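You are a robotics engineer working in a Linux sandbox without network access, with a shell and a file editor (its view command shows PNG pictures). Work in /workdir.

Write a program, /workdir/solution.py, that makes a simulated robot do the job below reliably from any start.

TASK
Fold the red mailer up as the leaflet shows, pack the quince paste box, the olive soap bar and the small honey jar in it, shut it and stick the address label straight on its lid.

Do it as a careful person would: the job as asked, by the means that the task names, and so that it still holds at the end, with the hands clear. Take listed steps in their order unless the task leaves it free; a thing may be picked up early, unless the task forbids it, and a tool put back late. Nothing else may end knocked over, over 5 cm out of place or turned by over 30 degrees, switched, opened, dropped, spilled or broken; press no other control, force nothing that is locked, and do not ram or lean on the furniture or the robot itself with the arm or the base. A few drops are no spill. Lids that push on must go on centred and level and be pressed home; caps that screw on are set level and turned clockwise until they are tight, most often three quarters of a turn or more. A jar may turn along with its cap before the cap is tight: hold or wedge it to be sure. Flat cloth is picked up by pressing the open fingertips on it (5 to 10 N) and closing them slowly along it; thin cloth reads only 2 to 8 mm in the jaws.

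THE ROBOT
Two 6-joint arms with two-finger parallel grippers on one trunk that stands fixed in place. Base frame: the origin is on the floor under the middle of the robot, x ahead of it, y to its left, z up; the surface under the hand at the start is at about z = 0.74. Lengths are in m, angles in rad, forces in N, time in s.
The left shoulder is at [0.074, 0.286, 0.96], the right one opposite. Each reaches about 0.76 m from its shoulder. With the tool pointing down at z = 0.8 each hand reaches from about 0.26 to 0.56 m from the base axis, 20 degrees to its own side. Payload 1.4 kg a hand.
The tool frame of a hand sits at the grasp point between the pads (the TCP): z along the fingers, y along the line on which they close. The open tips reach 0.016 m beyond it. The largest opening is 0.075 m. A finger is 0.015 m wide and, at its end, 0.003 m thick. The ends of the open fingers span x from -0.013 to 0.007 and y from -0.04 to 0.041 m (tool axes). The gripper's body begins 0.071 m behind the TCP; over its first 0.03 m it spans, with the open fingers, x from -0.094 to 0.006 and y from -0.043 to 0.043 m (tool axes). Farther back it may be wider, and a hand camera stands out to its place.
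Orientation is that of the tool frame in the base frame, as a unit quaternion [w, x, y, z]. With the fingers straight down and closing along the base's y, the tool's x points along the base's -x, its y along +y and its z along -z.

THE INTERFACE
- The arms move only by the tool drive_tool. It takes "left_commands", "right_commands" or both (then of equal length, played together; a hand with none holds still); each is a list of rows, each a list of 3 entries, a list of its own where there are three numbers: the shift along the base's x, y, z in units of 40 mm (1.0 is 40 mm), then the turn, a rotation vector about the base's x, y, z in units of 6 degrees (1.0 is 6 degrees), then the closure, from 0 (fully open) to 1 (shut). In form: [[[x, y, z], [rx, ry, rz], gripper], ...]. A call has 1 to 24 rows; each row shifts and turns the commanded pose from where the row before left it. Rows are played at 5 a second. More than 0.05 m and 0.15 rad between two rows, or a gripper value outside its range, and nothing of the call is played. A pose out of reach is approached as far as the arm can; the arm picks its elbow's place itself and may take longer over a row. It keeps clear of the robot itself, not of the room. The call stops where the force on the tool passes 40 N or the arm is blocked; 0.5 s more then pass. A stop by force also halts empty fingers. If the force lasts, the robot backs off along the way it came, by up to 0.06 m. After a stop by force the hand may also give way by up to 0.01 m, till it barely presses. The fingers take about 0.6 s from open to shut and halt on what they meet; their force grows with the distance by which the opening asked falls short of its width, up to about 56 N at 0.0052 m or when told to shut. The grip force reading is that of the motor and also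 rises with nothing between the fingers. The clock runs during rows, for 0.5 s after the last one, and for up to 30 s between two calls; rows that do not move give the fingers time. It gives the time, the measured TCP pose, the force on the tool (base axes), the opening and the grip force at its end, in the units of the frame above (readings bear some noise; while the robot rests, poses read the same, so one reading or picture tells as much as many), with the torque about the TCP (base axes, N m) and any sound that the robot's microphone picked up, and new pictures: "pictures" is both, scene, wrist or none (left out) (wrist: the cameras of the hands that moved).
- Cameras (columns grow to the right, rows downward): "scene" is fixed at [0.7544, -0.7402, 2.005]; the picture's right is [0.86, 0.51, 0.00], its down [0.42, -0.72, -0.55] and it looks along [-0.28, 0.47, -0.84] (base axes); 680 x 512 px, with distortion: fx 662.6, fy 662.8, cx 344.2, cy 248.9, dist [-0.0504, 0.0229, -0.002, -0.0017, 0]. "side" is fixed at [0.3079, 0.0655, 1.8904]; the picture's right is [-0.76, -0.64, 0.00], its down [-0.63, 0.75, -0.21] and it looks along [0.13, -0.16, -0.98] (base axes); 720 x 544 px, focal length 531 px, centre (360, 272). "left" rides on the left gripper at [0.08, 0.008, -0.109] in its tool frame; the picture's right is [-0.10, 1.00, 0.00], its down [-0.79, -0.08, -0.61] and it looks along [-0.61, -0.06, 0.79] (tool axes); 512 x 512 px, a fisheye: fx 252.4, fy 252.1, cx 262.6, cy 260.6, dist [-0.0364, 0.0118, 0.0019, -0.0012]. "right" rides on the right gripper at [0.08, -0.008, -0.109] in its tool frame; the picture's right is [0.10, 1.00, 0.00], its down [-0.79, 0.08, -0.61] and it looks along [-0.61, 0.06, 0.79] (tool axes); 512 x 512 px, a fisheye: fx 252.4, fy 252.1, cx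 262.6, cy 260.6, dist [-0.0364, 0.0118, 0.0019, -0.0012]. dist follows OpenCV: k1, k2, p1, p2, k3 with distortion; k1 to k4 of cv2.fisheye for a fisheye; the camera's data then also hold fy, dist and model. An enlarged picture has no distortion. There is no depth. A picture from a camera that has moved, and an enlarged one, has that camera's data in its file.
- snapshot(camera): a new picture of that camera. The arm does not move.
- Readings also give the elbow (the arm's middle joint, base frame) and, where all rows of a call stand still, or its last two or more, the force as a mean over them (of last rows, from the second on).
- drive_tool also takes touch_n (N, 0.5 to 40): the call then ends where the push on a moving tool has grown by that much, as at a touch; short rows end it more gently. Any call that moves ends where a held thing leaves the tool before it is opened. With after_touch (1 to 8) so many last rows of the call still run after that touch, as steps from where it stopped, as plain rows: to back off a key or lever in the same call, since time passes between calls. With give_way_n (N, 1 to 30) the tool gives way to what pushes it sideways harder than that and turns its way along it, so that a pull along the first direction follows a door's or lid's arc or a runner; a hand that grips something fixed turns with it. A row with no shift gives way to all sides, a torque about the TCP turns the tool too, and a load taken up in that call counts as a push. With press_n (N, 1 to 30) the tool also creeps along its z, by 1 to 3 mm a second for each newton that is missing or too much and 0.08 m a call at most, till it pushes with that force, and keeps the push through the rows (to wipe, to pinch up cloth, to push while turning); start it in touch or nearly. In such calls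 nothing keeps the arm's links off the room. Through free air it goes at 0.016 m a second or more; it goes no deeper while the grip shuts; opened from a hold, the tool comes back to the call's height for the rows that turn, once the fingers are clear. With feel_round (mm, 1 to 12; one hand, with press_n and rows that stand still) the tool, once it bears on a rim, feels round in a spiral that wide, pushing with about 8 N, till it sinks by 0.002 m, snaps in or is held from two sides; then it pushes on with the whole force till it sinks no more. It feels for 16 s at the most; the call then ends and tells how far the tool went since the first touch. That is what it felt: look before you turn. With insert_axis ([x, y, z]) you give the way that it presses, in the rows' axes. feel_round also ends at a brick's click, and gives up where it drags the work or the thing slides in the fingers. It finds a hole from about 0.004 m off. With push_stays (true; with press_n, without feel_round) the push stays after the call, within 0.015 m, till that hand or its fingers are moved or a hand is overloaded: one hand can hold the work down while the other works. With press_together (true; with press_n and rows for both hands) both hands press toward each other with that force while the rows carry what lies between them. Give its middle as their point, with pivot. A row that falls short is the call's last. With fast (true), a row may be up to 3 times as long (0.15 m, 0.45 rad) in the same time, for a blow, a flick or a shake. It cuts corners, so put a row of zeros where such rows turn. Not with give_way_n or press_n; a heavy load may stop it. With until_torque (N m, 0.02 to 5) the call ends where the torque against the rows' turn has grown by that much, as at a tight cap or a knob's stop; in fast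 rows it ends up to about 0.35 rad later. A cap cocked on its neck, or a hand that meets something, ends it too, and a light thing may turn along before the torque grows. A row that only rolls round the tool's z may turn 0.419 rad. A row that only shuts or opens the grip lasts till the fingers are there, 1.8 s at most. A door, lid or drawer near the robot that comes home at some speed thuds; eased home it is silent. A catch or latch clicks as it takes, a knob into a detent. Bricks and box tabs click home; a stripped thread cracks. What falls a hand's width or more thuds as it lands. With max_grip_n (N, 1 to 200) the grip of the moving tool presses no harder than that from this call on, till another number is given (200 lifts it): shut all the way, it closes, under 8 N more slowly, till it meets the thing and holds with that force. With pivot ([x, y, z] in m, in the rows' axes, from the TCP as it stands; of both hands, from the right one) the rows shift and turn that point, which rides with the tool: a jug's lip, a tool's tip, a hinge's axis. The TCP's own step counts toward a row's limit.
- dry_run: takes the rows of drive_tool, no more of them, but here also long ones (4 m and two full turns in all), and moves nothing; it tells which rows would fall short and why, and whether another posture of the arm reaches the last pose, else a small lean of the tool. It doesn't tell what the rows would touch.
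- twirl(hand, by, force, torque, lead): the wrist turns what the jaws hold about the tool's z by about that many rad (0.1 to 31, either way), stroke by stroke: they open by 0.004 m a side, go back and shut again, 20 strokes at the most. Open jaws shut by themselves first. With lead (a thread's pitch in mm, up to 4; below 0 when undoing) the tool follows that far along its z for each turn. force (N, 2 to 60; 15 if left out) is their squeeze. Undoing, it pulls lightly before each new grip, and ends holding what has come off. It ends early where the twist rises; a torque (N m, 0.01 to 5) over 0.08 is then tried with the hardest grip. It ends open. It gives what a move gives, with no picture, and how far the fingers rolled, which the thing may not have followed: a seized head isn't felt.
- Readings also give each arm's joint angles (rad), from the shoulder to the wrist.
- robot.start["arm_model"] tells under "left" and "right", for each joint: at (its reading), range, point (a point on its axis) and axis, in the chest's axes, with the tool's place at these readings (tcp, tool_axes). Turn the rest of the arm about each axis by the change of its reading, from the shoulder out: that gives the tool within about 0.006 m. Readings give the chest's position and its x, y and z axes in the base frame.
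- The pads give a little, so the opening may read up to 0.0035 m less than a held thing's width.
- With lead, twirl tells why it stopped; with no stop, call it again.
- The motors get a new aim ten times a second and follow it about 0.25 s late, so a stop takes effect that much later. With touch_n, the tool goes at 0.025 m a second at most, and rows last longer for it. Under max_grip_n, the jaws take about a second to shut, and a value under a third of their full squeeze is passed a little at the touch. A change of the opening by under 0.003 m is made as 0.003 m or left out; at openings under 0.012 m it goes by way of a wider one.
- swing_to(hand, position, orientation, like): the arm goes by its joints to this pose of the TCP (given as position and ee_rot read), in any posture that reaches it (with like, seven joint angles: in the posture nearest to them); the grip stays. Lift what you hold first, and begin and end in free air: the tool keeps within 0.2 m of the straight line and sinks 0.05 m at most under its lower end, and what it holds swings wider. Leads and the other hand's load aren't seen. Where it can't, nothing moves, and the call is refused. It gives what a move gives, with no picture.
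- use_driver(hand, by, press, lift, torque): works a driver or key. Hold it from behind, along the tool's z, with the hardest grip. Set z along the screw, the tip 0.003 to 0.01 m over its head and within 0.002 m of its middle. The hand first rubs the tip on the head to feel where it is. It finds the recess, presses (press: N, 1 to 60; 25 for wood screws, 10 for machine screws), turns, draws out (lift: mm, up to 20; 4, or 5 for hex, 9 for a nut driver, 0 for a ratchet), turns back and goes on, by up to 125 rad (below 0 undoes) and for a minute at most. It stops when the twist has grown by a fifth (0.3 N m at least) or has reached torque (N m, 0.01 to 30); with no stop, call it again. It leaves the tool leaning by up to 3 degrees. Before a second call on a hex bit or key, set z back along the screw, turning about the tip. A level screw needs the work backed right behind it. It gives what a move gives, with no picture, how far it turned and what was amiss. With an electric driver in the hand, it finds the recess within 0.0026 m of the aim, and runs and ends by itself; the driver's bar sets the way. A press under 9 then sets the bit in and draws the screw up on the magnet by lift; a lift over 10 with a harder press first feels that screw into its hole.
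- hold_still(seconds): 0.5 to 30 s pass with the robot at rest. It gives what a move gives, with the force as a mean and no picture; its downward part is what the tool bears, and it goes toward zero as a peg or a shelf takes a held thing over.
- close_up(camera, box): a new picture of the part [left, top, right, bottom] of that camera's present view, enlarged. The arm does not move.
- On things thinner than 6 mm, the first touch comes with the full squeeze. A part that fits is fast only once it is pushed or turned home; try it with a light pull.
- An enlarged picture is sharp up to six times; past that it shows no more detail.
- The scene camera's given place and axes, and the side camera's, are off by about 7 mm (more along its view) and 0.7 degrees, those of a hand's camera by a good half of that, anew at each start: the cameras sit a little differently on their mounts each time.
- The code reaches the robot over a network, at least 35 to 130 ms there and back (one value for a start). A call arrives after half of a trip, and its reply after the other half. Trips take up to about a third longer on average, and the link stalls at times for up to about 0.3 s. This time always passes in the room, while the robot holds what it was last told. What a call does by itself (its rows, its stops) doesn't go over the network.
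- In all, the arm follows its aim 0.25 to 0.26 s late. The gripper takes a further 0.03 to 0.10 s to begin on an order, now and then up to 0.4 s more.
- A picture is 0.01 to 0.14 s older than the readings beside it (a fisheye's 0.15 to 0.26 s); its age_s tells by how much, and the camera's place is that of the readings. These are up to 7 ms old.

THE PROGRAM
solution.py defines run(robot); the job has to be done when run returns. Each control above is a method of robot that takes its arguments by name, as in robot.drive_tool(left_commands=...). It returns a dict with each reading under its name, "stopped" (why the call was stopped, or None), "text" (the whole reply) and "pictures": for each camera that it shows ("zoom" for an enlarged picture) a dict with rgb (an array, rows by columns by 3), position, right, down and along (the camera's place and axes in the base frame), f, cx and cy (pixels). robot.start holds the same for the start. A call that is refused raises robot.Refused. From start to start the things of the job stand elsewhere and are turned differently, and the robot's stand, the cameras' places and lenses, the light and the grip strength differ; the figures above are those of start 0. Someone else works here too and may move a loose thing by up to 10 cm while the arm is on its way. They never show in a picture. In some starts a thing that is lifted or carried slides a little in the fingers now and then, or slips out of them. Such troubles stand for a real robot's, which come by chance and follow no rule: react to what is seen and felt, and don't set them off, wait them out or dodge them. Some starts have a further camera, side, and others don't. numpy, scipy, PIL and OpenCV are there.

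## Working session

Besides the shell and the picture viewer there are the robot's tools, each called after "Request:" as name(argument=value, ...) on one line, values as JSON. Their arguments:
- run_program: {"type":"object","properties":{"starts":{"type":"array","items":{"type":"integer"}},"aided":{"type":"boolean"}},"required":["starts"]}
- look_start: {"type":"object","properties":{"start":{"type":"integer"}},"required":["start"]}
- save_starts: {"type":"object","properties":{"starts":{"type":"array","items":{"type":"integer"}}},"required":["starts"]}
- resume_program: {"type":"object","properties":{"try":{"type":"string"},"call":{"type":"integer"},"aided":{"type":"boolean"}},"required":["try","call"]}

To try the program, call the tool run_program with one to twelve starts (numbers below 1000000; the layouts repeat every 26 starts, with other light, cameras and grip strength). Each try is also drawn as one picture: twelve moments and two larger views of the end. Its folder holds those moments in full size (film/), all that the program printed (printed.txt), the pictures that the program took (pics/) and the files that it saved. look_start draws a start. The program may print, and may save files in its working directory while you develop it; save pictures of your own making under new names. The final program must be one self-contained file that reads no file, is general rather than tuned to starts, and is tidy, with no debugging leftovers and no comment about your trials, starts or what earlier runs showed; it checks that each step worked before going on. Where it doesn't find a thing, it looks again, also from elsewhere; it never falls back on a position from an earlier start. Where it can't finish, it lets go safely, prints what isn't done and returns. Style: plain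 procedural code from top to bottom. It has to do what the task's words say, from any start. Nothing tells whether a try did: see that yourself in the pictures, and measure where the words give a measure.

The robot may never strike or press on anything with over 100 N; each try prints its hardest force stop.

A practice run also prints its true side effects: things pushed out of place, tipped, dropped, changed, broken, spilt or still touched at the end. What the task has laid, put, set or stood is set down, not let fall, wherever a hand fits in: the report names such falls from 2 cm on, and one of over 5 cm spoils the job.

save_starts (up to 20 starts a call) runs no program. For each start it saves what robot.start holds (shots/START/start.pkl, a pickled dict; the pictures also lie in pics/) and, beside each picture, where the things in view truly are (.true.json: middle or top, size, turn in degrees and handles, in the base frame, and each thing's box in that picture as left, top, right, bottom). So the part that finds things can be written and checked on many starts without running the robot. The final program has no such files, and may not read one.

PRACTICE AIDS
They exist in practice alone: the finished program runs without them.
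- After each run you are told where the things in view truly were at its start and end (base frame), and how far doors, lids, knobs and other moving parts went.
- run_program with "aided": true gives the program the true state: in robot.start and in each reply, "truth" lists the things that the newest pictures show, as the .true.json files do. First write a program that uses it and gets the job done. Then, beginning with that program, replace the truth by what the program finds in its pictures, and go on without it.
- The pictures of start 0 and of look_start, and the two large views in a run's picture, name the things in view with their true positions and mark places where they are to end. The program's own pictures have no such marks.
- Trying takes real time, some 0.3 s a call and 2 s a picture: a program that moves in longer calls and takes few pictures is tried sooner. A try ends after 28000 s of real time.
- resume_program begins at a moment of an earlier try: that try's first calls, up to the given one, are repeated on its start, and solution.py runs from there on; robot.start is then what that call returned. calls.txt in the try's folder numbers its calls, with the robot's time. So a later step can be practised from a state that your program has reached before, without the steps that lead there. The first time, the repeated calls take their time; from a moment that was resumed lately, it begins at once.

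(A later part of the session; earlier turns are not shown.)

```bash
cd /workdir; cat src/a_core.py
```

```text
import re

import cv2
import numpy as np
from scipy.ndimage import map_coordinates
from scipy.optimize import least_squares
from scipy.spatial.transform import Rotation

HANDS = ('left', 'right')
OTHER = dict(left='right', right='left')
OUT = dict(left=-1, right=1)
TABLE = 0.74
MM = 1e-3
X, Y, Z = np.eye(3)
S = {}


class Trouble(Exception):
    """The job cannot go on."""


class Balked(Exception):
    """A step did not go as planned and has to be begun again."""


# ---------------------------------------------------------------- geometry

def vec(*parts):
    return np.array(parts, float)


def unit(v):
    return np.asarray(v, float) / np.linalg.norm(v)


def cross(a, b):
    return np.stack([a[..., 1] * b[..., 2] - a[..., 2] * b[..., 1],
                     a[..., 2] * b[..., 0] - a[..., 0] * b[..., 2],
                     a[..., 0] * b[..., 1] - a[..., 1] * b[..., 0]], -1)


def turn(v):
    """Rotation matrix of a rotation vector."""
    return cv2.Rodrigues(np.asarray(v, float))[0]


def turn_of(R):
    return Rotation.from_matrix(R).as_rotvec()


def about(axis, degrees):
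    return turn(np.asarray(axis, float) * np.radians(degrees))


def nearest_rotation(M):
    u, _, vt = np.linalg.svd(M)
    return u @ vt


def wrap(degrees, period=360.0):
    return (degrees + period / 2) % period - period / 2


def heading(degrees):
    return vec(np.cos(np.radians(degrees)), np.sin(np.radians(degrees)))


def bearing(v):
    return np.degrees(np.arctan2(v[1], v[0]))


def tool_axes(along, closing):
    """Tool orientation with the fingers along one direction, closing along another."""
    z = unit(along)
    y = unit(closing - z * (z @ closing))
    return np.column_stack([cross(y, z), y, z])


def down(yaw=0.0, lean=0.0, roll=0.0):
    """Fingers down, the back of the hand toward yaw; lean swings the tips that way, roll to its left."""
    return about(Z, yaw) @ about(X, roll) @ about(Y, -lean) @ np.diag([-1.0, 1.0, -1.0])


# ---------------------------------------------------------------- arm model

JOINTS = [0, 1, 3, 4, 5, 6]
STIFFNESS = vec(80, 80, 80, 10, 10, 10)
BACKLASH = vec(2.1, 1.4, 0.8, 1.6, 2.1, 4.1) * 1e-3
SAG = vec(0, 3.5, 0, 9.0, 9.0, 0) * 1e-3
LAG_UP = vec(6.5, 23, 12.5, 18, 16, 15) * 1e-3
LAG_DOWN = vec(3.5, 20.5, 21, 14, 15, 14) * 1e-3
# An arm's errors are its joints' offsets, its foot's turn and shift, and its camera's shift and turn.
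USUAL_ERRORS = np.r_[np.zeros(6), 0, -0.02, 0, 0, 0, -0.003, np.zeros(6)]
ERROR_SPREAD = np.repeat([0.008, 0.04, 0.009, 0.006, 0.004, 0.005], 3)


def new_arm(start, hand):
    model, chest = start['arm_model'][hand], np.array(start['chest position'])
    axes = np.array(model['axis'])[JOINTS]
    low, high = np.array(model['range'])[JOINTS].T
    arm = dict(hand=hand, at=np.array(model['at'])[JOINTS], low=low, high=high,
               points=np.array(model['point'])[JOINTS] + chest,
               axes=axes / np.linalg.norm(axes, axis=1)[:, None],
               tcp=np.array(model['tcp']) + chest, R=nearest_rotation(np.array(model['tool_axes']).T),
               errors=USUAL_ERRORS, way=np.zeros(6), trim=np.zeros(6), grip=0.0, push=np.zeros(3), twist=np.zeros(3))
    arm['aim'] = np.array(start[hand + '_joint angles'])[JOINTS]
    arm['sent'] = arm['aim'].copy()
    arm['goal'] = true_chain(arm, arm['aim'])[:2]
    return arm


def chain(arm, q):
    """Tool pose, joint points and joint axes of the ideal arm."""
    R, t = np.eye(3), np.zeros(3)
    points, axes = np.empty((6, 3)), np.empty((6, 3))
    for i in range(6):
        points[i], axes[i] = R @ arm['points'][i] + t, R @ arm['axes'][i]
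        R = R @ turn(arm['axes'][i] * (q[i] - arm['at'][i]))
        t = points[i] - R @ arm['points'][i]
    return R @ arm['tcp'] + t, R @ arm['R'], points, axes


def true_chain(arm, q, way=None, errors=None):
    """The same for the real arm, with its joint offsets, backlash, sag and mounting error."""
    errors = arm['errors'] if errors is None else errors
    way = arm['way'] if way is None else way
    p, R, points, axes = chain(arm, q)
    weight = (axes * cross(p + R @ vec(-0.044, 0, -0.1) - points, -9.0 * Z)).sum(1)
    p, R, points, axes = chain(arm, q + errors[:6] - BACKLASH * way + SAG * weight)
    B, foot = turn(errors[6:9]), arm['points'][0]
    shift = foot + errors[9:12] - B @ foot
    return B @ p + shift, B @ R, points @ B.T + shift, axes @ B.T


def solve_joints(arm, p, R, seed=None):
    """Joint readings at which the real tool has this pose, and by how far it is missed."""
    q = (arm['aim'] if seed is None else seed).copy()
    for _ in range(30):
        at, axes_now, points, axes = true_chain(arm, q)
        miss = np.r_[p - at, 0.1 * turn_of(R @ axes_now.T)]
        if np.linalg.norm(miss) < 1e-4:
            break
        J = np.vstack([cross(axes, at - points).T, 0.1 * axes.T])
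        free = np.ones(6, bool)
        for _ in range(2):
            step = free * (J.T @ np.linalg.solve((J * free) @ J.T + 2e-5 * np.eye(6), miss))
            free &= ~(((q <= arm['low'] + 0.0301) & (step < 0)) | ((q >= arm['high'] - 0.0301) & (step > 0)))
        moved = np.clip(q + step * min(1.0, 0.4 / (np.abs(step).max() + 1e-9)), arm['low'] + 0.03, arm['high'] - 0.03)
        if np.abs(moved - q).max() < 1e-4:
            break
        q = moved
    return q, np.linalg.norm(miss)


def joints(hand):
    return np.array(S['reading'][hand + '_joint angles'])[JOINTS]


def pose(hand):
    """Where the tool really is."""
    return true_chain(S[hand], joints(hand))[:2]


def aimed(hand):
    """Where the tool was last told to be."""
    return S[hand]['goal']


def width(hand):
    return S['reading'][hand + '_gripper_width']


def force(hand):
    return np.array(S['reading'].get(hand + '_mean force', S['reading'][hand + '_ft_force']))


# ---------------------------------------------------------------- moving

TIP = vec(-0.002, 0, 0.014)
EYE = vec(0.08, 0, -0.109)


def order(arm, goal, push, twist):
    """Motor order that brings the tool to a pose against the joints' friction and adds a push and twist there."""
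    q = solve_joints(arm, *goal)[0]
    way = np.clip(arm['way'] + (q - arm['aim']) / 0.004, -1, 1)
    arm['trim'] = arm['trim'] * np.exp(-np.abs(q - arm['aim']) / 0.1 - np.abs(way - arm['way']))
    q = q + BACKLASH * (way - arm['way'])
    arm.update(aim=q, way=way, goal=goal, push=push, twist=twist)
    p, _, points, axes = true_chain(arm, q)
    lag = way * np.where(way > 0, LAG_UP, LAG_DOWN)
    wanted = q + lag + arm['trim'] + (cross(axes, p - points) @ push + axes @ twist) / STIFFNESS
    return np.clip(wanted, arm['low'] + 0.002, arm['high'] - 0.002)


def send(orders, grips, carrying=False, **options):
    """Plays joint orders of one or both arms as rows of drive_tool."""
    aims, rows = {hand: [] for hand in orders}, {hand: [] for hand in orders}
    for i in range(len(next(iter(orders.values())))):
        parts = 1
        for hand in orders:
            p0, R0 = chain(S[hand], S[hand]['sent'])[:2]
            p1, R1 = chain(S[hand], orders[hand][i])[:2]
            size = max(np.linalg.norm(p1 - p0) / 0.046, np.linalg.norm(turn_of(R1 @ R0.T)) / 0.14)
            parts = max(parts, int(np.ceil(size)))
        for hand in orders:
            p0, R0 = chain(S[hand], S[hand]['sent'])[:2]
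            for q in np.linspace(S[hand]['sent'], orders[hand][i], parts + 1)[1:]:
                p1, R1 = chain(S[hand], q)[:2]
                aims[hand].append(q)
                rows[hand].append([((p1 - p0) / 0.04).tolist(), (np.degrees(turn_of(R1 @ R0.T)) / 6).tolist(),
                                   float(np.clip(grips[hand][i], 0, 1))])
                p0, R0 = p1, R1
            S[hand]['sent'], S[hand]['grip'] = orders[hand][i], grips[hand][i]
    count = len(next(iter(rows.values())))
    for i in range(0, count, 24):
        extra = {key: value for key, value in options.items() if key != 'pictures' or i + 24 >= count}
        S['reading'] = S['robot'].drive_tool(**{hand + '_commands': rows[hand][i:i + 24] for hand in rows}, **extra)
        stop = S['reading']['stopped'] or ''
        if 'left the tool' in stop and not carrying:
            row = re.search(r'row (\d+)', stop)
            done = min(i + (int(row[1]) if row else 24), count - 1)
            orders = {hand: aims[hand][done:] if hand in aims else [S[hand]['sent']] * (count - done) for hand in HANDS}
            grips = {hand: [r[2] for r in rows[hand][done:]] if hand in rows else [S[hand]['grip']] * (count - done)
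                     for hand in HANDS}
            for hand in HANDS:
                S[hand]['sent'] = joints(hand)
            return send(orders, grips, **options)
        if stop or any(hand + ' hand out of reach' in S['reading']['text'] for hand in orders):
            for hand in HANDS if stop else orders:
                start_afresh(hand, told=bool(stop))
            raise Balked('the arm was held up')


def start_afresh(hand, told):
    """After a stop or a row that fell short: makes the measured pose the commanded one."""
    if not told:
        S['reading'] = S['robot'].swing_to(hand=hand, position=S['reading'][hand + '_position'],
                                           orientation=S['reading'][hand + '_ee_rot'])
    S[hand].update(sent=joints(hand), aim=joints(hand), goal=pose(hand), way=np.zeros(6), trim=np.zeros(6),
                   push=np.zeros(3), twist=np.zeros(3))


def way_point(p=None, R=None, grip=None, push=None, at=TIP, twist=None):
    """Brings the point at (tool axes) to p and pushes with it; what is left out stays as it is."""
    return dict(p=p, R=R, grip=grip, push=push, at=at, twist=twist)


def follow(paths, speed=0.12, rest=1, late=False, **options):
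    """Moves one or both tools in step through their way points, in straight lines."""
    orders, grips = {hand: [] for hand in paths}, {hand: [] for hand in paths}
    for i in range(max(len(path) for path in paths.values())):
        legs, count = {}, 1
        for hand, path in paths.items():
            if i >= len(path):
                continue
            arm, at = S[hand], path[i]['at']
            p, R = arm['goal']
            a = dict(p=p + R @ at, R=R, grip=(grips[hand] or [arm['grip']])[-1], push=arm['push'], twist=arm['twist'])
            b = {**a, **{key: value for key, value in path[i].items() if value is not None}}
            if path[i]['push'] is not None and path[i]['twist'] is None:
                b['twist'] = cross(b['R'] @ at, b['push'])
            legs[hand] = a, b, turn_of(b['R'] @ R.T)
            size = max(np.linalg.norm(b['p'] - a['p']), 0.25 * np.linalg.norm(legs[hand][2]))
            count = max(count, int(np.ceil(max(size / (0.2 * speed), np.linalg.norm(b['push'] - a['push']) / 6) - 0.01)))
        for t in np.arange(1, count + 1) / count:
            for hand in paths:
                if hand not in legs:
                    orders[hand].append((orders[hand] or [S[hand]['sent']])[-1])
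                    grips[hand].append((grips[hand] or [S[hand]['grip']])[-1])
                    continue
                a, b, spin = legs[hand]
                now = {key: a[key] + t * (b[key] - a[key]) for key in ('p', 'grip', 'push', 'twist')}
                R = turn(t * spin) @ a['R']
                orders[hand].append(order(S[hand], (now['p'] - R @ b['at'], R), now['push'], now['twist']))
                grips[hand].append(now['grip'])
    for hand in paths:
        orders[hand] += orders[hand][-1:] * rest
        grips[hand] += grips[hand][-1:] * rest
        if late:
            grips[hand] = [S[hand]['grip']] + grips[hand][:-2] + grips[hand][-1:]
    return send(orders, grips, **options)


def move(hand, p=None, R=None, grip=None, push=None, at=TIP, **options):
    return follow({hand: [way_point(p, R, grip, push, at)]}, **options)


def settle(*hands, within=0.001, tries=3):
    """Takes out what friction has left of the error, in free air."""
    for _ in range(tries):
        orders = {}
        for hand in hands:
            arm = S[hand]
            if np.linalg.norm(pose(hand)[0] - aimed(hand)[0]) < within:
                continue
            error = arm['aim'] - joints(hand)
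            back = (np.abs(error) > 0.0025) & (error * arm['way'] < 0)
            arm['trim'] = np.where(back, 0.0, arm['trim'] + error * (error * arm['way'] >= 0))
            arm['way'] = np.where(back, np.sign(error), arm['way'])
            arm['trim'] -= back * 0.15 * arm['way'] * LAG_UP
            arm['aim'] = solve_joints(arm, *arm['goal'])[0]
            orders[hand] = [order(arm, arm['goal'], arm['push'], arm['twist'])] * 2
        if not orders:
            return
        send(orders, {hand: [S[hand]['grip']] * 2 for hand in orders})


def tip(hand, at=TIP):
    p, R = pose(hand)
    return p + R @ at


def closure(opening):
    return 1 - opening / 75.0


def corner(lean):
    """The lowest point of the fingertips when the hand leans by so much."""
    return vec(np.interp(lean, [-4, 4], [-0.009, 0.006]), 0, 0.014)


def azimuth(hand, p):
    return bearing(p - S[hand]['points'][0])


def distance(hand, p):
    return np.linalg.norm((p - S[hand]['points'][0])[:2])


def reach(hand, p, R, at=TIP):
    """Joint readings for this pose, or None."""
    seed = vec(np.radians(azimuth(hand, p)) * S[hand]['axes'][0][2], 0.5, 1.4, 1.2, 1.57, 0)
    q, miss = solve_joints(S[hand], p - R @ at, R, seed)
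    return q if miss < 1e-3 else None


def margin(hand, p, R, at=TIP):
    """Degrees that the tightest joint has left in this pose; below 0 where the arm cannot or may not go there."""
    q = reach(hand, p, R, at)
    camera = p + R @ (vec(0.08, 0, -0.115) - at)
    if q is None or (camera[0] < 0.207 and camera[2] < 0.94):
        return -1.0
    return np.degrees(np.minimum(q - S[hand]['low'], S[hand]['high'] - q).min())


def balls(hand, q):
    """Hand and forearm as spheres: centres and radii."""
    p, R, points, _ = true_chain(S[hand], q)
    on_tool = np.array([(-44, 0, -90), (-25, 0, -40), (-2, 0, 6), (80, 0, -115), (-64, 65, -45), (-64, -65, -45)]) * MM
    centres = np.vstack([p + on_tool @ R.T, points[3:], np.linspace(points[3], points[2], 6)[1:]])
    return centres, vec(30, 18, 5, 28, 10, 10, 62, 47, 50, 30, 30, 30, 30, 45) * MM


def clearance(hand, q, other=None):
    """Gap between the two arms."""
    a, radii_a = balls(hand, q)
    b, radii_b = balls(OTHER[hand], S[OTHER[hand]]['aim'] if other is None else other)
    return (np.linalg.norm(a[:, None] - b, axis=2) - radii_a[:, None] - radii_b).min()


def route(hand, point):
    """Way points to a way point, with the wrist turning the way that its joints allow."""
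    arm, at = S[hand], point['at']
    q = reach(hand, point['p'], point['R'], at)
    if q is None:
        raise Balked('a pose is out of reach')
    p, R = aimed(hand)
    p = p + R @ at
    count = int(np.abs(q - arm['aim']).max() / 0.4) + 1
    return [way_point(p + t * (point['p'] - p), true_chain(arm, arm['aim'] + t * (q - arm['aim']))[1] if t < 1 else point['R'],
                      point['grip'], 0 * Z, at) for t in np.arange(1, count + 1) / count]


def go_to(points, rest=0, **options):
    """Moves one or both hands through free air."""
    follow({hand: route(hand, point) for hand, point in points.items()}, speed=0.22, rest=rest, **options)


def travel(hand, p, R, grip=None, at=TIP, **options):
    go_to({hand: way_point(p, R, grip, at=at)}, **options)


def stow(*hands):
    go_to({hand: way_point(vec(0.33, -0.3 * OUT[hand], 0.92), down(0)) for hand in hands})
```

```bash
cd /workdir; cat src/e_fold.py
```

```text
# ---------------------------------------------------------------- keeping track of the mailer

def angle(name):
    return S['mailer'][SLOT[name]]


def lookout(hand):
    """The way point from which a hand looks at the mailer, clear of the other arm."""
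    R, middle = down(35 * OUT[hand], 25), spot(*MIDDLE / 2)
    for aside in 0.2, 0.24, 0.28, 0.32:
        eye = vec(np.clip(middle[0] - 0.17, 0.22, 0.33), np.clip(middle[1], -0.05, 0.15) - aside * OUT[hand], 1.09)
        point = way_point(eye - R @ (EYE - TIP), R, 0)
        if not S['holder'] or clearance(hand, reach(hand, point['p'], R)) > 0.05:
            break
    return point


def measure_mailer(views, expected, slots, wide=False):
    """Fits the mailer's state to views, first by its outline and then by its edges. The creases in slots may have any angle."""
    steps = np.r_[0.02, 0.02, 5, [8.0 * (slot in slots) for slot in SLOT.values()]]
    spread = np.r_[0.01, 0.01, 3, [10 if slot in slots else 4 if abs(expected[slot]) > 3 else 0.5 for slot in SLOT.values()]]
    outline = outline_score(views)
    score = lambda state: outline(state) - len(views) * np.abs(state - expected)[3:].sum() / 2
    shifts = [(x, y, yaw) for x in (-0.07, 0, 0.07) for y in (-0.07, 0, 0.07) for yaw in (-25, 0, 25)] if wide else [(0, 0, 0)]
    state = max((climb(score, np.r_[expected[:3] + shift, expected[3:]], steps * (np.arange(len(steps)) < 3), 2) for shift in shifts),
                key=lambda result: result[1])[0]
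    fit = None
    for _ in range(2):
        before = state
        for slot in slots:
            trials = np.r_[state[slot], expected[slot], -45:125:15]
            state = max((np.r_[state[:slot], trial, state[slot + 1:]] for trial in trials), key=score)
        if fit is None or np.abs(state - before).max() > 12:
            fit = fit_mailer(views, climb(score, state, steps, 3)[0], spread)
            state, outline = fit['state'], outline_score(fit['views'])
    return fit


def observe(expected=None):
    """Looks at the mailer with the free hands. expected tells the creases that were worked on, and their likely angles."""
    hands, state = [hand for hand in HANDS if hand != S['holder']], S['mailer'].copy()
    slots = [SLOT[name] for name in expected or {}]
    state[slots] = list((expected or {}).values())
    for wide in False, True, True:
        go_to({hand: lookout(hand) for hand in hands}, rest=2)
        views = [photograph(hand) for hand in hands]
        fit = measure_mailer(views, np.r_[search_blank(views)[:3], state[3:]] if wide and angle('back') < 45 else state, slots, wide)
        stow(*hands)
        if fit['fitting'] > 40 * len(hands) and fit['share'] > 0.55:
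            S['mailer'] = fit['state']
            return
        slots = [slot for slot in SLOT.values() if abs(state[slot]) > 3 or slot in slots] if wide else slots
    raise Trouble('the mailer is not in the shape that it should have')


def back_off():
    """Lets go, draws the hands back the way that they point and puts them away."""
    S['holder'] = None
    for hand in HANDS:
        p, R = tip(hand), pose(hand)[1]
        opening = min(75, width(hand) / MM + 15 * (width(hand) > 0.001))
        follow({hand: [way_point(p, R, closure(opening), 0 * Z)]}, rest=3, max_grip_n=200)
        for point in p - 0.06 * R[:, 2], vec(*(p - 0.08 * R[:, 2])[:2], 1.0):
            if p[2] < 0.99 and margin(hand, point, R) > 1:
                move(hand, point, rest=0)
    stow(*HANDS)


def persist(what, done, step, *arguments, tries=4):
    """Repeats a step till it shows to be done."""
    for _ in range(tries):
        if done():
            return
        try:
            step(*arguments)
        except Balked:
            back_off()
            observe({name: angle(name) for name in SLOT})
    if not done():
        raise Trouble(what)


# ---------------------------------------------------------------- laying the flat blank ready

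# Points of the blank's rim (mm) at which a finger can push it round, with the way into the card there.
CATCHES = [((205, -56.2), (0, 1)), ((180, -57.7), (0, 1)), ((128, 158), (-0.82, 0.57)), ((140.3, 195), (-1, 0)), ((82, 266), (-1, 0)),
           ((-180, 57.7), (0, -1)), ((-205, 56.2), (0, -1)), ((-151.5, -88), (1, 0)), ((112, -121), (0, 1))]


def stroke(hand, point, inward, spin, pinned):
    """As much of the way of a finger that pushes the blank round its middle as the arm can go, and its worth.

    The finger scrapes the table, where it would dig in if it went away from its arm."""
    pivot, path, worth = spot(*MIDDLE), [], 0
    holder = reach(OTHER[hand], pivot, *outward(OTHER[hand], pivot, 30))
    ahead = np.sign(spin) * cross(Z, point - pivot)
    for degrees in np.linspace(0, spin, int(abs(spin) / 7) + 2) if (point - 0.02 * inward)[0] > 0.345 else ():
        p, onward = pivot + about(Z, degrees) @ (point - 0.004 * inward - pivot), about(Z, degrees) @ unit(ahead)
        R, at = outward(hand, p)
        q, drawn = reach(hand, p, R, at), -onward[:2] @ heading(azimuth(hand, p))
        if p[0] < 0.27 or q is None or drawn < -0.3 or pinned and (holder is None or clearance(hand, q, holder) < 0.025):
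            break
        path.append(way_point(p, R, 1, (4 + 3 * drawn) * onward - (4 + 2 * drawn) * Z, at))
        worth += (ahead @ inward) * (1 + 0.8 * R[2, 0]) * (degrees != 0)
    return worth, hand, path, inward


def turn_blank(spin, pinned):
    """One hand pushes the blank's rim round; the other pins its middle, or it drifts."""
    pivot, mirror = spot(*MIDDLE), vec(np.sign(spin), 1, 1)
    spin = np.sign(spin) * min(abs(spin), 70 if pinned else 18)
    worth, hand, path, inward = max((stroke(hand, spot(*vec(*point, 0) * mirror), way(*vec(*inward, 0) * mirror), spin, pinned)
                                     for hand in HANDS for point, inward in CATCHES), key=lambda option: option[0])
    if not worth:
        if pinned:
            return turn_blank(spin, False)
        raise Trouble('the blank cannot be turned')
    R, at = outward(OTHER[hand], pivot, 30)
    if pinned:
        press_on(OTHER[hand], pivot + 0.003 * Z, R, 2, at)
    press_on(hand, path[0]['p'] - 0.024 * inward, path[0]['R'], 3, path[0]['at'])
    follow({hand: path}, speed=0.08)
    follow({hand: [way_point(tip(hand) + 0.01 * Z, push=0 * Z), way_point(tip(hand) + 0.07 * Z)]}, rest=0)
    if pinned:
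        follow({OTHER[hand]: [way_point(push=0 * Z, at=at), way_point(pivot + 0.07 * Z, at=at)]}, rest=0)
    S['mailer'][2] += 0.85 * wrap(bearing(path[-1]['p'] - pivot) - bearing(path[0]['p'] - pivot))
    S['mailer'][:2] += (pivot - spot(*MIDDLE))[:2]


def blank_offset():
    """How far the blank's middle has to move, and how far the blank has to turn."""
    return vec(*S['stages']['flat'], TABLE) + MIDDLE * MM - spot(*MIDDLE), wrap(-S['mailer'][2])


def blank_ready():
    shift, spin = blank_offset()
    return np.linalg.norm(shift) < 0.015 and abs(spin) < 6


def move_blank():
    shift, spin = blank_offset()
    if np.linalg.norm(shift) > 0.03 or abs(spin) < 6:
        shift *= min(1, 0.12 / np.linalg.norm(shift))
        slide('left' if spot(*MIDDLE)[1] + shift[1] / 2 > 0 else 'right', spot(*MIDDLE) + 0.003 * Z, shift)
        S['mailer'][:2] += shift[:2]
    else:
        stuck, S['spin'] = abs(spin - S['spin']) < min(8, abs(spin) / 2), spin
        turn_blank(spin, not stuck)
    observe()


# ---------------------------------------------------------------- the front and back walls

def lift_edge(hand, hinge, out, length, R):
    """Gives a flat flap a first bend: one finger pins its crease, the other takes its edge and rolls it up."""
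    side, axis, opening = np.sign(R[:, 1] @ out), cross(out, Z), length + 0.01
    inner = corner(np.degrees(np.arcsin(-R[2, 0]))) - side * (opening / 2 + 0.0015) * Y
    pin = hinge - 0.0065 * out + 0.003 * Z
    travel(hand, pin + 0.05 * Z, about(axis, -2.3) @ R, closure(opening / MM), inner)
    move(hand, pin + 0.008 * Z, at=inner, speed=0.1)
    settle(hand)
    follow({hand: [way_point(pin, at=inner), way_point(push=-20 * Z, at=inner + side * 0.008 * Y)]}, speed=0.04)
    inner = inner + side * 0.0025 * Y
    move(hand, pin, grip=1, at=inner, rest=3, max_grip_n=9)
    caught = width(hand) > length - 0.012
    if caught:
        follow({hand: [way_point(pin, about(axis, degrees) @ R, push=-20 * Z, at=inner) for degrees in (10, 25, 38)]})
        caught = width(hand) > length - 0.012
        follow({hand: [way_point(pin, about(axis, 16) @ R, push=-20 * Z, at=inner)]}, speed=0.15, rest=0)
    move(hand, pin + 0.002 * Z, push=0 * Z, at=inner)
    follow({hand: [way_point(grip=0, at=inner), way_point(pin + 0.02 * Z, at=inner), way_point(pin + 0.06 * Z, R, at=inner)]},
           max_grip_n=200, rest=0)
    return caught


def on_wall(end, x, radius, degrees, roll, moment=0.0):
    """The fingers on the outside of the back (end 1) or front (end -1) wall, so far from its crease."""
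    c, s = heading(degrees)
    p = spot(x, end * (61.5 + radius * c + 4.5 * s), max(4, 1.5 + radius * s - 4.5 * c))
    return way_point(p, held(0, 0, -end * roll), 1, way(0, -end * s, c) * moment / (radius * MM))


def overbend(hand, end, x, roll, top):
    """Presses a wall far past upright and keeps it there, so that it springs back to upright."""
    degrees = top - 6
    for _ in range(6):
        follow({hand: [on_wall(end, x, 52, degrees, roll, 0.75)]}, speed=0.08, rest=5)
        off = tip(hand) - spot(x, end * 61.5, 1.5)
        now = bearing((off @ way(0, end), off[2])) + np.degrees(0.0045 / np.hypot(off @ way(0, end), off[2]))
        degrees = min(degrees + 0.7 * max(0, top - now % 360), top + 25)


def under_tuck(back, lid, tuck, depth, roll, push=0.0):
    """The fingers under the tuck flap, so far in from its edge, with the creases up to there at these angles."""
    normal = heading(back + lid + tuck + 90)
    y, z = (61.5, 1.5) + 63 * heading(back) + 119.7 * heading(back + lid) + (55.7 - depth) * heading(back + lid + tuck) - 4.5 * normal
    return way_point(spot(0, y, max(z, 4)), held(0, 0, -roll), 1, way(0, *normal) * push)


def bend_tuck_and_front():
    expected = {}
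    if angle('front') < 8:
        expected['front'] = 16 * lift_edge('right', spot(-30, -61.5), way(0, -1), 0.063, held(0, 22))
        stow('right')
    if angle('tuck') < 8:
        expected['tuck'] = 14 * lift_edge('left', spot(0, 244.3), way(0, 1), 0.0557, held(0))
    observe(expected)


def raise_back_wall():
    """The right hand holds the base; the left lifts the lid by the tuck flap, then gets at the wall under it."""
    if angle('back') < 8:
        persist('the flaps do not come off the table', lambda: min(angle('tuck'), angle('front')) > 8, bend_tuck_and_front)
    wall = lambda *values: on_wall(1, 0, *values)
    press_on('right', spot(0, -42, 5), held(0, 0, 52), 16)
    travel('left', spot(0, 315, 50), held(0, 0, -45), 1)
    follow({'left': [wall(250, 3, 45)]}, speed=0.15, rest=0)
    follow({'left': [wall(248, 0, 45), wall(230, 0, 45)]}, speed=0.05, rest=0)
    follow({'left': [under_tuck(*values) for values in ((5, 5, 20, 14, 52, 0.5), (15, 13, 22, 28, 60, 1), (35, 28, 20, 28, 60, 1.5),
                                                        (55, 43, 20, 28, 60, 2), (68, 53, 20, 28, 55, 2))]})
    follow({'left': [under_tuck(55, 43, 20, 28, 60), under_tuck(35, 28, 20, 28, 65), under_tuck(20, 15, 18, 28, 65),
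                     wall(130, 16, 65)]}, speed=0.2, rest=0)
    follow({'left': [wall(52, *values) for values in ((18, 65), (40, 65, 0.15), (65, 60, 0.25), (90, 50, 0.35), (110, 42, 0.5),
                                                      (130, 35, 0.6))]}, speed=0.1, rest=0)
    overbend('left', 1, 0, 30, 166)
    follow({'left': [wall(52, 115, 40), wall(52, 90, 50), wall(52, 60, 60), wall(100, 40, 60),
                     way_point(spot(-40, 220, 110), held(0, 10, -45))]}, speed=0.15, rest=0)
    follow({'right': [way_point(push=0 * Z), way_point(spot(0, -42, 35)), way_point(spot(0, -110, 100))]}, rest=0)
    stow(*HANDS)
    observe({'back': 97, 'lid': -7, 'left back ear': -43, 'right back ear': -43})


def round_the_lid():
    """The left hand's way from behind the upright lid to over the base."""
    return [way_point(spot(-150, 170, 210), held(0, 25, -10), 1), way_point(spot(-150, -25, 210), held(0, 25, 10)),
            way_point(spot(-50, -25, 110))]


def raise_front_wall():
    if angle('front') < 8:
        return bend_tuck_and_front()
    wall = lambda *values: on_wall(-1, 25, *values)
    follow({'left': round_the_lid() + [way_point(spot(-50, -20, 70))]}, speed=0.22, rest=0)
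    press_on('left', spot(-50, 20, 3), held(0, 25, 12), 16, corner(25), 0.027)
    travel('right', spot(25, -140, 50), held(0, 0, 45), 1)
    follow({'right': [wall(75, 10, 45)]}, speed=0.15, rest=0)
    follow({'right': [wall(73, 0, 45), wall(54, 0, 45)]}, speed=0.05, rest=0)
    follow({'right': [wall(52, *values) for values in ((20, 50, 0.1), (40, 55, 0.15), (65, 55, 0.25), (90, 55, 0.3), (110, 55, 0.4),
                                                       (130, 55, 0.45))]}, speed=0.1, rest=0)
    overbend('right', -1, 25, 50, 170)
    follow({'right': [wall(52, 120, 50), wall(52, 90, 50), wall(60, 60, 45), wall(100, 60, 45)]}, speed=0.15, rest=0)
    follow({'left': [way_point(push=0 * Z), way_point(spot(-50, 10, 25))] + round_the_lid()[::-1]}, speed=0.18, rest=0)
    stow(*HANDS)
    observe({'front': 96, 'left front ear': -44, 'right front ear': -44})


def lies_at(stage):
    return np.linalg.norm(S['mailer'][:2] - S['stages'][stage]) < 0.016 and abs(wrap(S['mailer'][2] + 90)) < 7


def carry(stage):
    """Takes the mailer by its front wall and slides it to its place for a stage, with the lid away from the robot."""
    let_go_of_base()
    on_front = lambda z, opening: way_point(spot(0, -61.5 - 31.5 * heading(angle('front'))[0], z), held(0, 15), closure(opening))
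    if wrap(S['mailer'][2]) > -45:
        follow({'left': round_the_lid()}, speed=0.22, rest=0)
    go_to({'left': on_front(100, 40)})
    follow({'left': [on_front(33, 40)]}, speed=0.1)
    settle('left')
    move('left', grip=1, max_grip_n=15, rest=3)
    if not 0.0012 < width('left') < 0.007:
        raise Balked('the front wall is not in the fingers')
    start, path = S['mailer'][:3].copy(), []
    change = vec(*S['stages'][stage] - start[:2], wrap(-90 - start[2]))
    S['mailer'][SLOT['front']] = 90
    for share in np.linspace(0, 1, 10)[1:]:
        S['mailer'][:3] = start + share * change
        path.append(on_front(33, 0))
    follow({'left': path}, speed=0.12)
    settle('left')
    follow({'left': [on_front(33, 30)]}, max_grip_n=200)
    follow({'left': [on_front(120, 30)]}, rest=0)
    observe()


# ---------------------------------------------------------------- the ears and the side walls
# s is measured from the mailer's middle out to the side of the hand in question.

def at_side(hand, s, y, z):
    return spot(OUT[hand] * s, y, z)


def side_way(hand, v):
    return way(OUT[hand] * v[0], v[1], v[2])


def mirrored(hand, yaw=0, lean=0, roll=0):
    return held(90 + OUT[hand] * yaw, lean, OUT[hand] * roll)


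def on_base(hand, z, press=0.0, s=57, y=-6):
    return way_point(at_side(hand, s, y, z), mirrored(hand, -22, 26, 10), 1, -press * Z, corner(26))


def let_go_of_base():
    hand, S['holder'] = S['holder'], None
    if hand:
        follow({hand: [on_base(hand, 5), on_base(hand, 40, y=-8), on_base(hand, 110, s=62, y=-20), on_base(hand, 130, s=170, y=-25)]},
               speed=0.15, rest=0)
        stow(hand)


def hold_base(hand):
    """Presses the base to the table with this hand, and sees where that has left the mailer."""
    if S['holder'] and (S['holder'] != hand or np.linalg.norm(tip(hand, corner(26)) - on_base(hand, 5)['p']) > 0.01):
        let_go_of_base()
        observe()
    if not S['holder']:
        go_to({hand: on_base(hand, 110, s=62, y=-20)})
        follow({hand: [on_base(hand, 50, y=-8)]})
        settle(hand, within=0.002)
        follow({hand: touch_down(on_base(hand, 3)['p'], 16, corner(26))})
        S['holder'] = hand
        observe()


def bend_inner_wall(hand):
    let_go_of_base()
    caught = lift_edge(hand, at_side(hand, 168, -5, 0), way(OUT[hand], 0), 0.0603, mirrored(hand, 0, 30))
    travel(hand, at_side(hand, 200, -20, 120), mirrored(hand, 0, 20, 10), 1)
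    observe({hand + ' inner': 14 * caught})


def on_ear(hand, end, degrees, attitude, push=0.0, off=0.0):
    """The fingers on the outside of a back (end 1) or front (end -1) ear that is turned in by so much."""
    c, s = heading(np.clip(angle('back' if end > 0 else 'front'), 80, 90))
    up, inward = vec(0, end * c, s), vec(0, -end * s, c)
    c, s = heading(degrees)
    normal, height, radius = inward * c - X * s, np.interp(degrees, (25, 80), (18, 25)), np.interp(degrees, (25, 80), (43, 37))
    p = vec(95, end * 61.5, 1.5) + height * up + radius * (X * c + inward * s) - (off + 6) * normal
    return way_point(at_side(hand, *p), mirrored(hand, *attitude), 1, side_way(hand, normal) * push)


def ears_in(hand):
    return min(angle(hand + ' front ear'), angle(hand + ' back ear')) > 65


def fold_ears(hand):
    """Sweeps the ears of one side in, each far past square."""
    hold_base(OTHER[hand])
    front, back = (lambda *values, **options: on_ear(hand, -1, *values, **options),
                   lambda *values, **options: on_ear(hand, 1, *values, **options))
    free = lambda s, y, z, attitude: way_point(at_side(hand, s, y, z), mirrored(hand, *attitude), 1, 0 * Z)
    if angle(hand + ' front ear') <= 65:
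        go_to({hand: free(135, -128, 95, (-42, 0, 45))})
        follow({hand: [free(120, -128, 20, (-42, 0, 45))]})
        settle(hand, within=0.002)
        follow({hand: [front(-30, (-45, 0, 45)), front(-5, (-45, 0, 43)),
                       front(25, (-42, 0, 40), 0.3), front(60, (-25, 0, 40), 0.5), front(90, (-15, 3, 42), 1),
                       front(120, (-10, 5, 37), 1), front(150, (-8, 6, 33), 1)]}, rest=12)
        follow({hand: [front(120, (-10, 5, 37)), front(90, (-12, 5, 42), off=8), free(135, -15, 50, (-8, 8, 42))]}, speed=0.18, rest=0)
    if angle(hand + ' back ear') <= 65:
        go_to({hand: free(175, 0, 70, (-5, 15, 45))})
        follow({hand: [free(185, 126, 70, (-5, 24, 50)), free(122, 127, 21, (-5, 22, 50))]}, speed=0.18)
        settle(hand, within=0.002)
        follow({hand: [back(-30, (-5, 16, 48)), back(-5, (-2, 13, 46)), back(25, (-2, 8, 42), 0.3), back(60, (-12, 3, 42), 0.5),
                       back(90, (-25, 0, 43), 1), back(120, (-40, 3, 42), 1), back(159, (-52, 5, 42), 1)]}, rest=12)
        follow({hand: [back(120, (-40, 0, 42)), back(90, (-25, 0, 45), off=8), free(135, 5, 60, (-20, 5, 42))]}, speed=0.18, rest=0)
    follow({hand: [free(200, 0, 95, (0, 15, 45))]}, speed=0.18, rest=0)
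    observe({hand + ' front ear': 92, hand + ' back ear': 85})


def seat_ear(hand, end):
    """Draws the back (end 1) or front (end -1) wall upright by an ear, which stands too high for the side wall otherwise."""
    R = mirrored(hand, 0, 30, 5) if end > 0 else mirrored(hand, 0, 15, 12)
    at = lambda y, z, opening, push=0 * Z: way_point(at_side(hand, 95, end * y, z), R, closure(opening), push)
    go_to({hand: at(10, 100, 45)})
    follow({hand: [at(30, 65, 45), at(30, 40, 45)]}, speed=0.1, rest=0)
    follow({hand: [at(30, 40, 0)]}, rest=3, max_grip_n=6)
    follow({hand: [at(24, 29, 0, way(0, -end, -4))]}, speed=0.04, rest=4)
    follow({hand: [at(24, 29, 45)]}, speed=0.05, rest=2, max_grip_n=200)
    follow({hand: [at(10, 100, 45)]}, speed=0.15, rest=0)


def fork(hand, s, z, opening, lean, roll, push=(0, 0)):
    """The hand over a side wall, placed by its inner finger."""
    return way_point(at_side(hand, s, -3, z), mirrored(hand, 0, lean, roll), closure(opening), side_way(hand, (push[0], 0, push[1])),
                     corner(lean) + OUT[hand] * opening / 2 * MM * Y)


def on_inner_wall(outer, curl, radius, off):
    """A point (s, z) off the back of the inner wall, and the way to push there; curl is its angle to the outer wall."""
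    top, normal = np.interp(curl, (0, 60, 180), (0, 12, 90)), heading(outer + curl + 90)
    return (98.3, 1.5) + 63 * heading(outer) + 6.7 * heading(outer + top) + radius * heading(outer + curl) - off * normal, normal


def straddle(hand, outer, curl, radius, height):
    """One finger curls the inner wall over while the other keeps the outer wall up."""
    p, normal = on_inner_wall(outer, curl, radius, 2.5)
    gap = (98.3, 1.5) + height * heading(outer) - 3 * heading(outer + 90) - p
    push = (45 + curl) / radius
    support = max(0, (170 - push * (p - (98.3, 1.5)) @ heading(outer + curl)) / height)
    return fork(hand, *p, np.linalg.norm(gap), 28, np.clip(-bearing(gap), 6, 58), push * normal + support * heading(outer + 90))


def roll_side(hand):
    """Gets under the side flap, raises it and rolls the inner wall over the ears."""
    go_to({hand: fork(hand, 250, 50, 0, 15, 45)})
    follow({hand: [fork(hand, 243, 12, 0, 15, 45)]}, speed=0.15, rest=0)
    follow({hand: [fork(hand, 241, 4, 0, 15, 45), fork(hand, 220, 4, 0, 15, 45)]}, speed=0.05, rest=0)
    path = []
    for outer, curl, radius, opening, roll, push in ((8, 20, 48, 0, 50, 0.5), (25, 28, 40, 0, 55, 1.2), (45, 34, 39, 0, 55, 1.2),
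                                                     (65, 36, 39, 0, 48, 1.3), (66, 36, 39, 64, 48, 1.3)):
        p, normal = on_inner_wall(outer, curl, radius, 4.5)
        path.append(fork(hand, *p, opening, 25, roll, push * normal))
    follow({hand: path[:-1]}, rest=0)
    lag = 0 * Z
    for point in path[-1:] + [straddle(hand, *values) for values in ((82, 40, 41, 45), (92, 52, 42, 45), (92, 75, 42, 42), (92, 100, 42, 40),
                                                                     (91, 125, 41, 37), (89, 150, 40, 33), (89, 168, 38, 29))]:
        follow({hand: [{**point, 'p': point['p'] + lag}]}, speed=0.07, late=True)
        lag = np.clip(lag - 0.7 * (tip(hand, point['at']) - point['p']), -0.015, 0.015)


def clicks():
    return sum(line.count('click') for line in S['reading']['text'].split('\n') if line.startswith('heard'))


def lock_side(hand):
    """Pinches the double wall together from its foot up and presses it down. Returns how many tabs were heard to click."""
    on_top = lambda z, opening, press=0: way_point(at_side(hand, 93, 0, z), mirrored(hand, 0, 28), closure(opening), -press * Z, corner(28))
    heard = 0
    follow({hand: [fork(hand, 68, 36, 34, 28, 6), fork(hand, 68, 5, 34, 28, 4, (0, -8))], OTHER[hand]: [on_base(OTHER[hand], 5, 9)]},
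           speed=0.05, rest=2)
    for path, options in (([fork(hand, 70, 5, 32, 28, 4), fork(hand, 90, 5, 9, 28, 0), way_point(grip=1)], dict(rest=4)),
                          ([fork(hand, 87, 5, 16, 28, 0), fork(hand, 87, 22, 16, 28, 0)], {}),
                          ([way_point(grip=1)], dict(rest=4)),
                          ([way_point(push=-16 * Z)], dict(rest=6, max_grip_n=7)),
                          ([way_point(push=0 * Z), way_point(grip=closure(26))], dict(rest=2, max_grip_n=200)),
                          ([on_top(20, 26), on_top(85, 26), on_top(80, 0)], dict(rest=3)),
                          ([on_top(67, 0), on_top(67, 0, 20)], dict(rest=3))):
        follow({hand: path}, speed=0.05, **options)
        heard += clicks()
    follow({hand: [on_top(67, 0), on_top(110, 0)]}, speed=0.1, rest=0)
    travel(hand, at_side(hand, 200, -25, 130), mirrored(hand, 0, 20, 10))
    return heard


def fold_side(hand):
    if angle(hand + ' outer') < 8 and angle(hand + ' inner') < 7:
        return bend_inner_wall(hand)
    if not ears_in(hand):
        return fold_ears(hand)
    hold_base(OTHER[hand])
    roll_side(hand)
    heard = lock_side(hand)
    let_go_of_base()
    observe({hand + ' outer': 90, hand + ' top': 92, hand + ' inner': 88})
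    if heard and angle(hand + ' outer') > 80:
        S['locked'].append(hand)
        for name in 'front', 'back', hand + ' front ear', hand + ' back ear':
            S['mailer'][SLOT[name]] = 90
```

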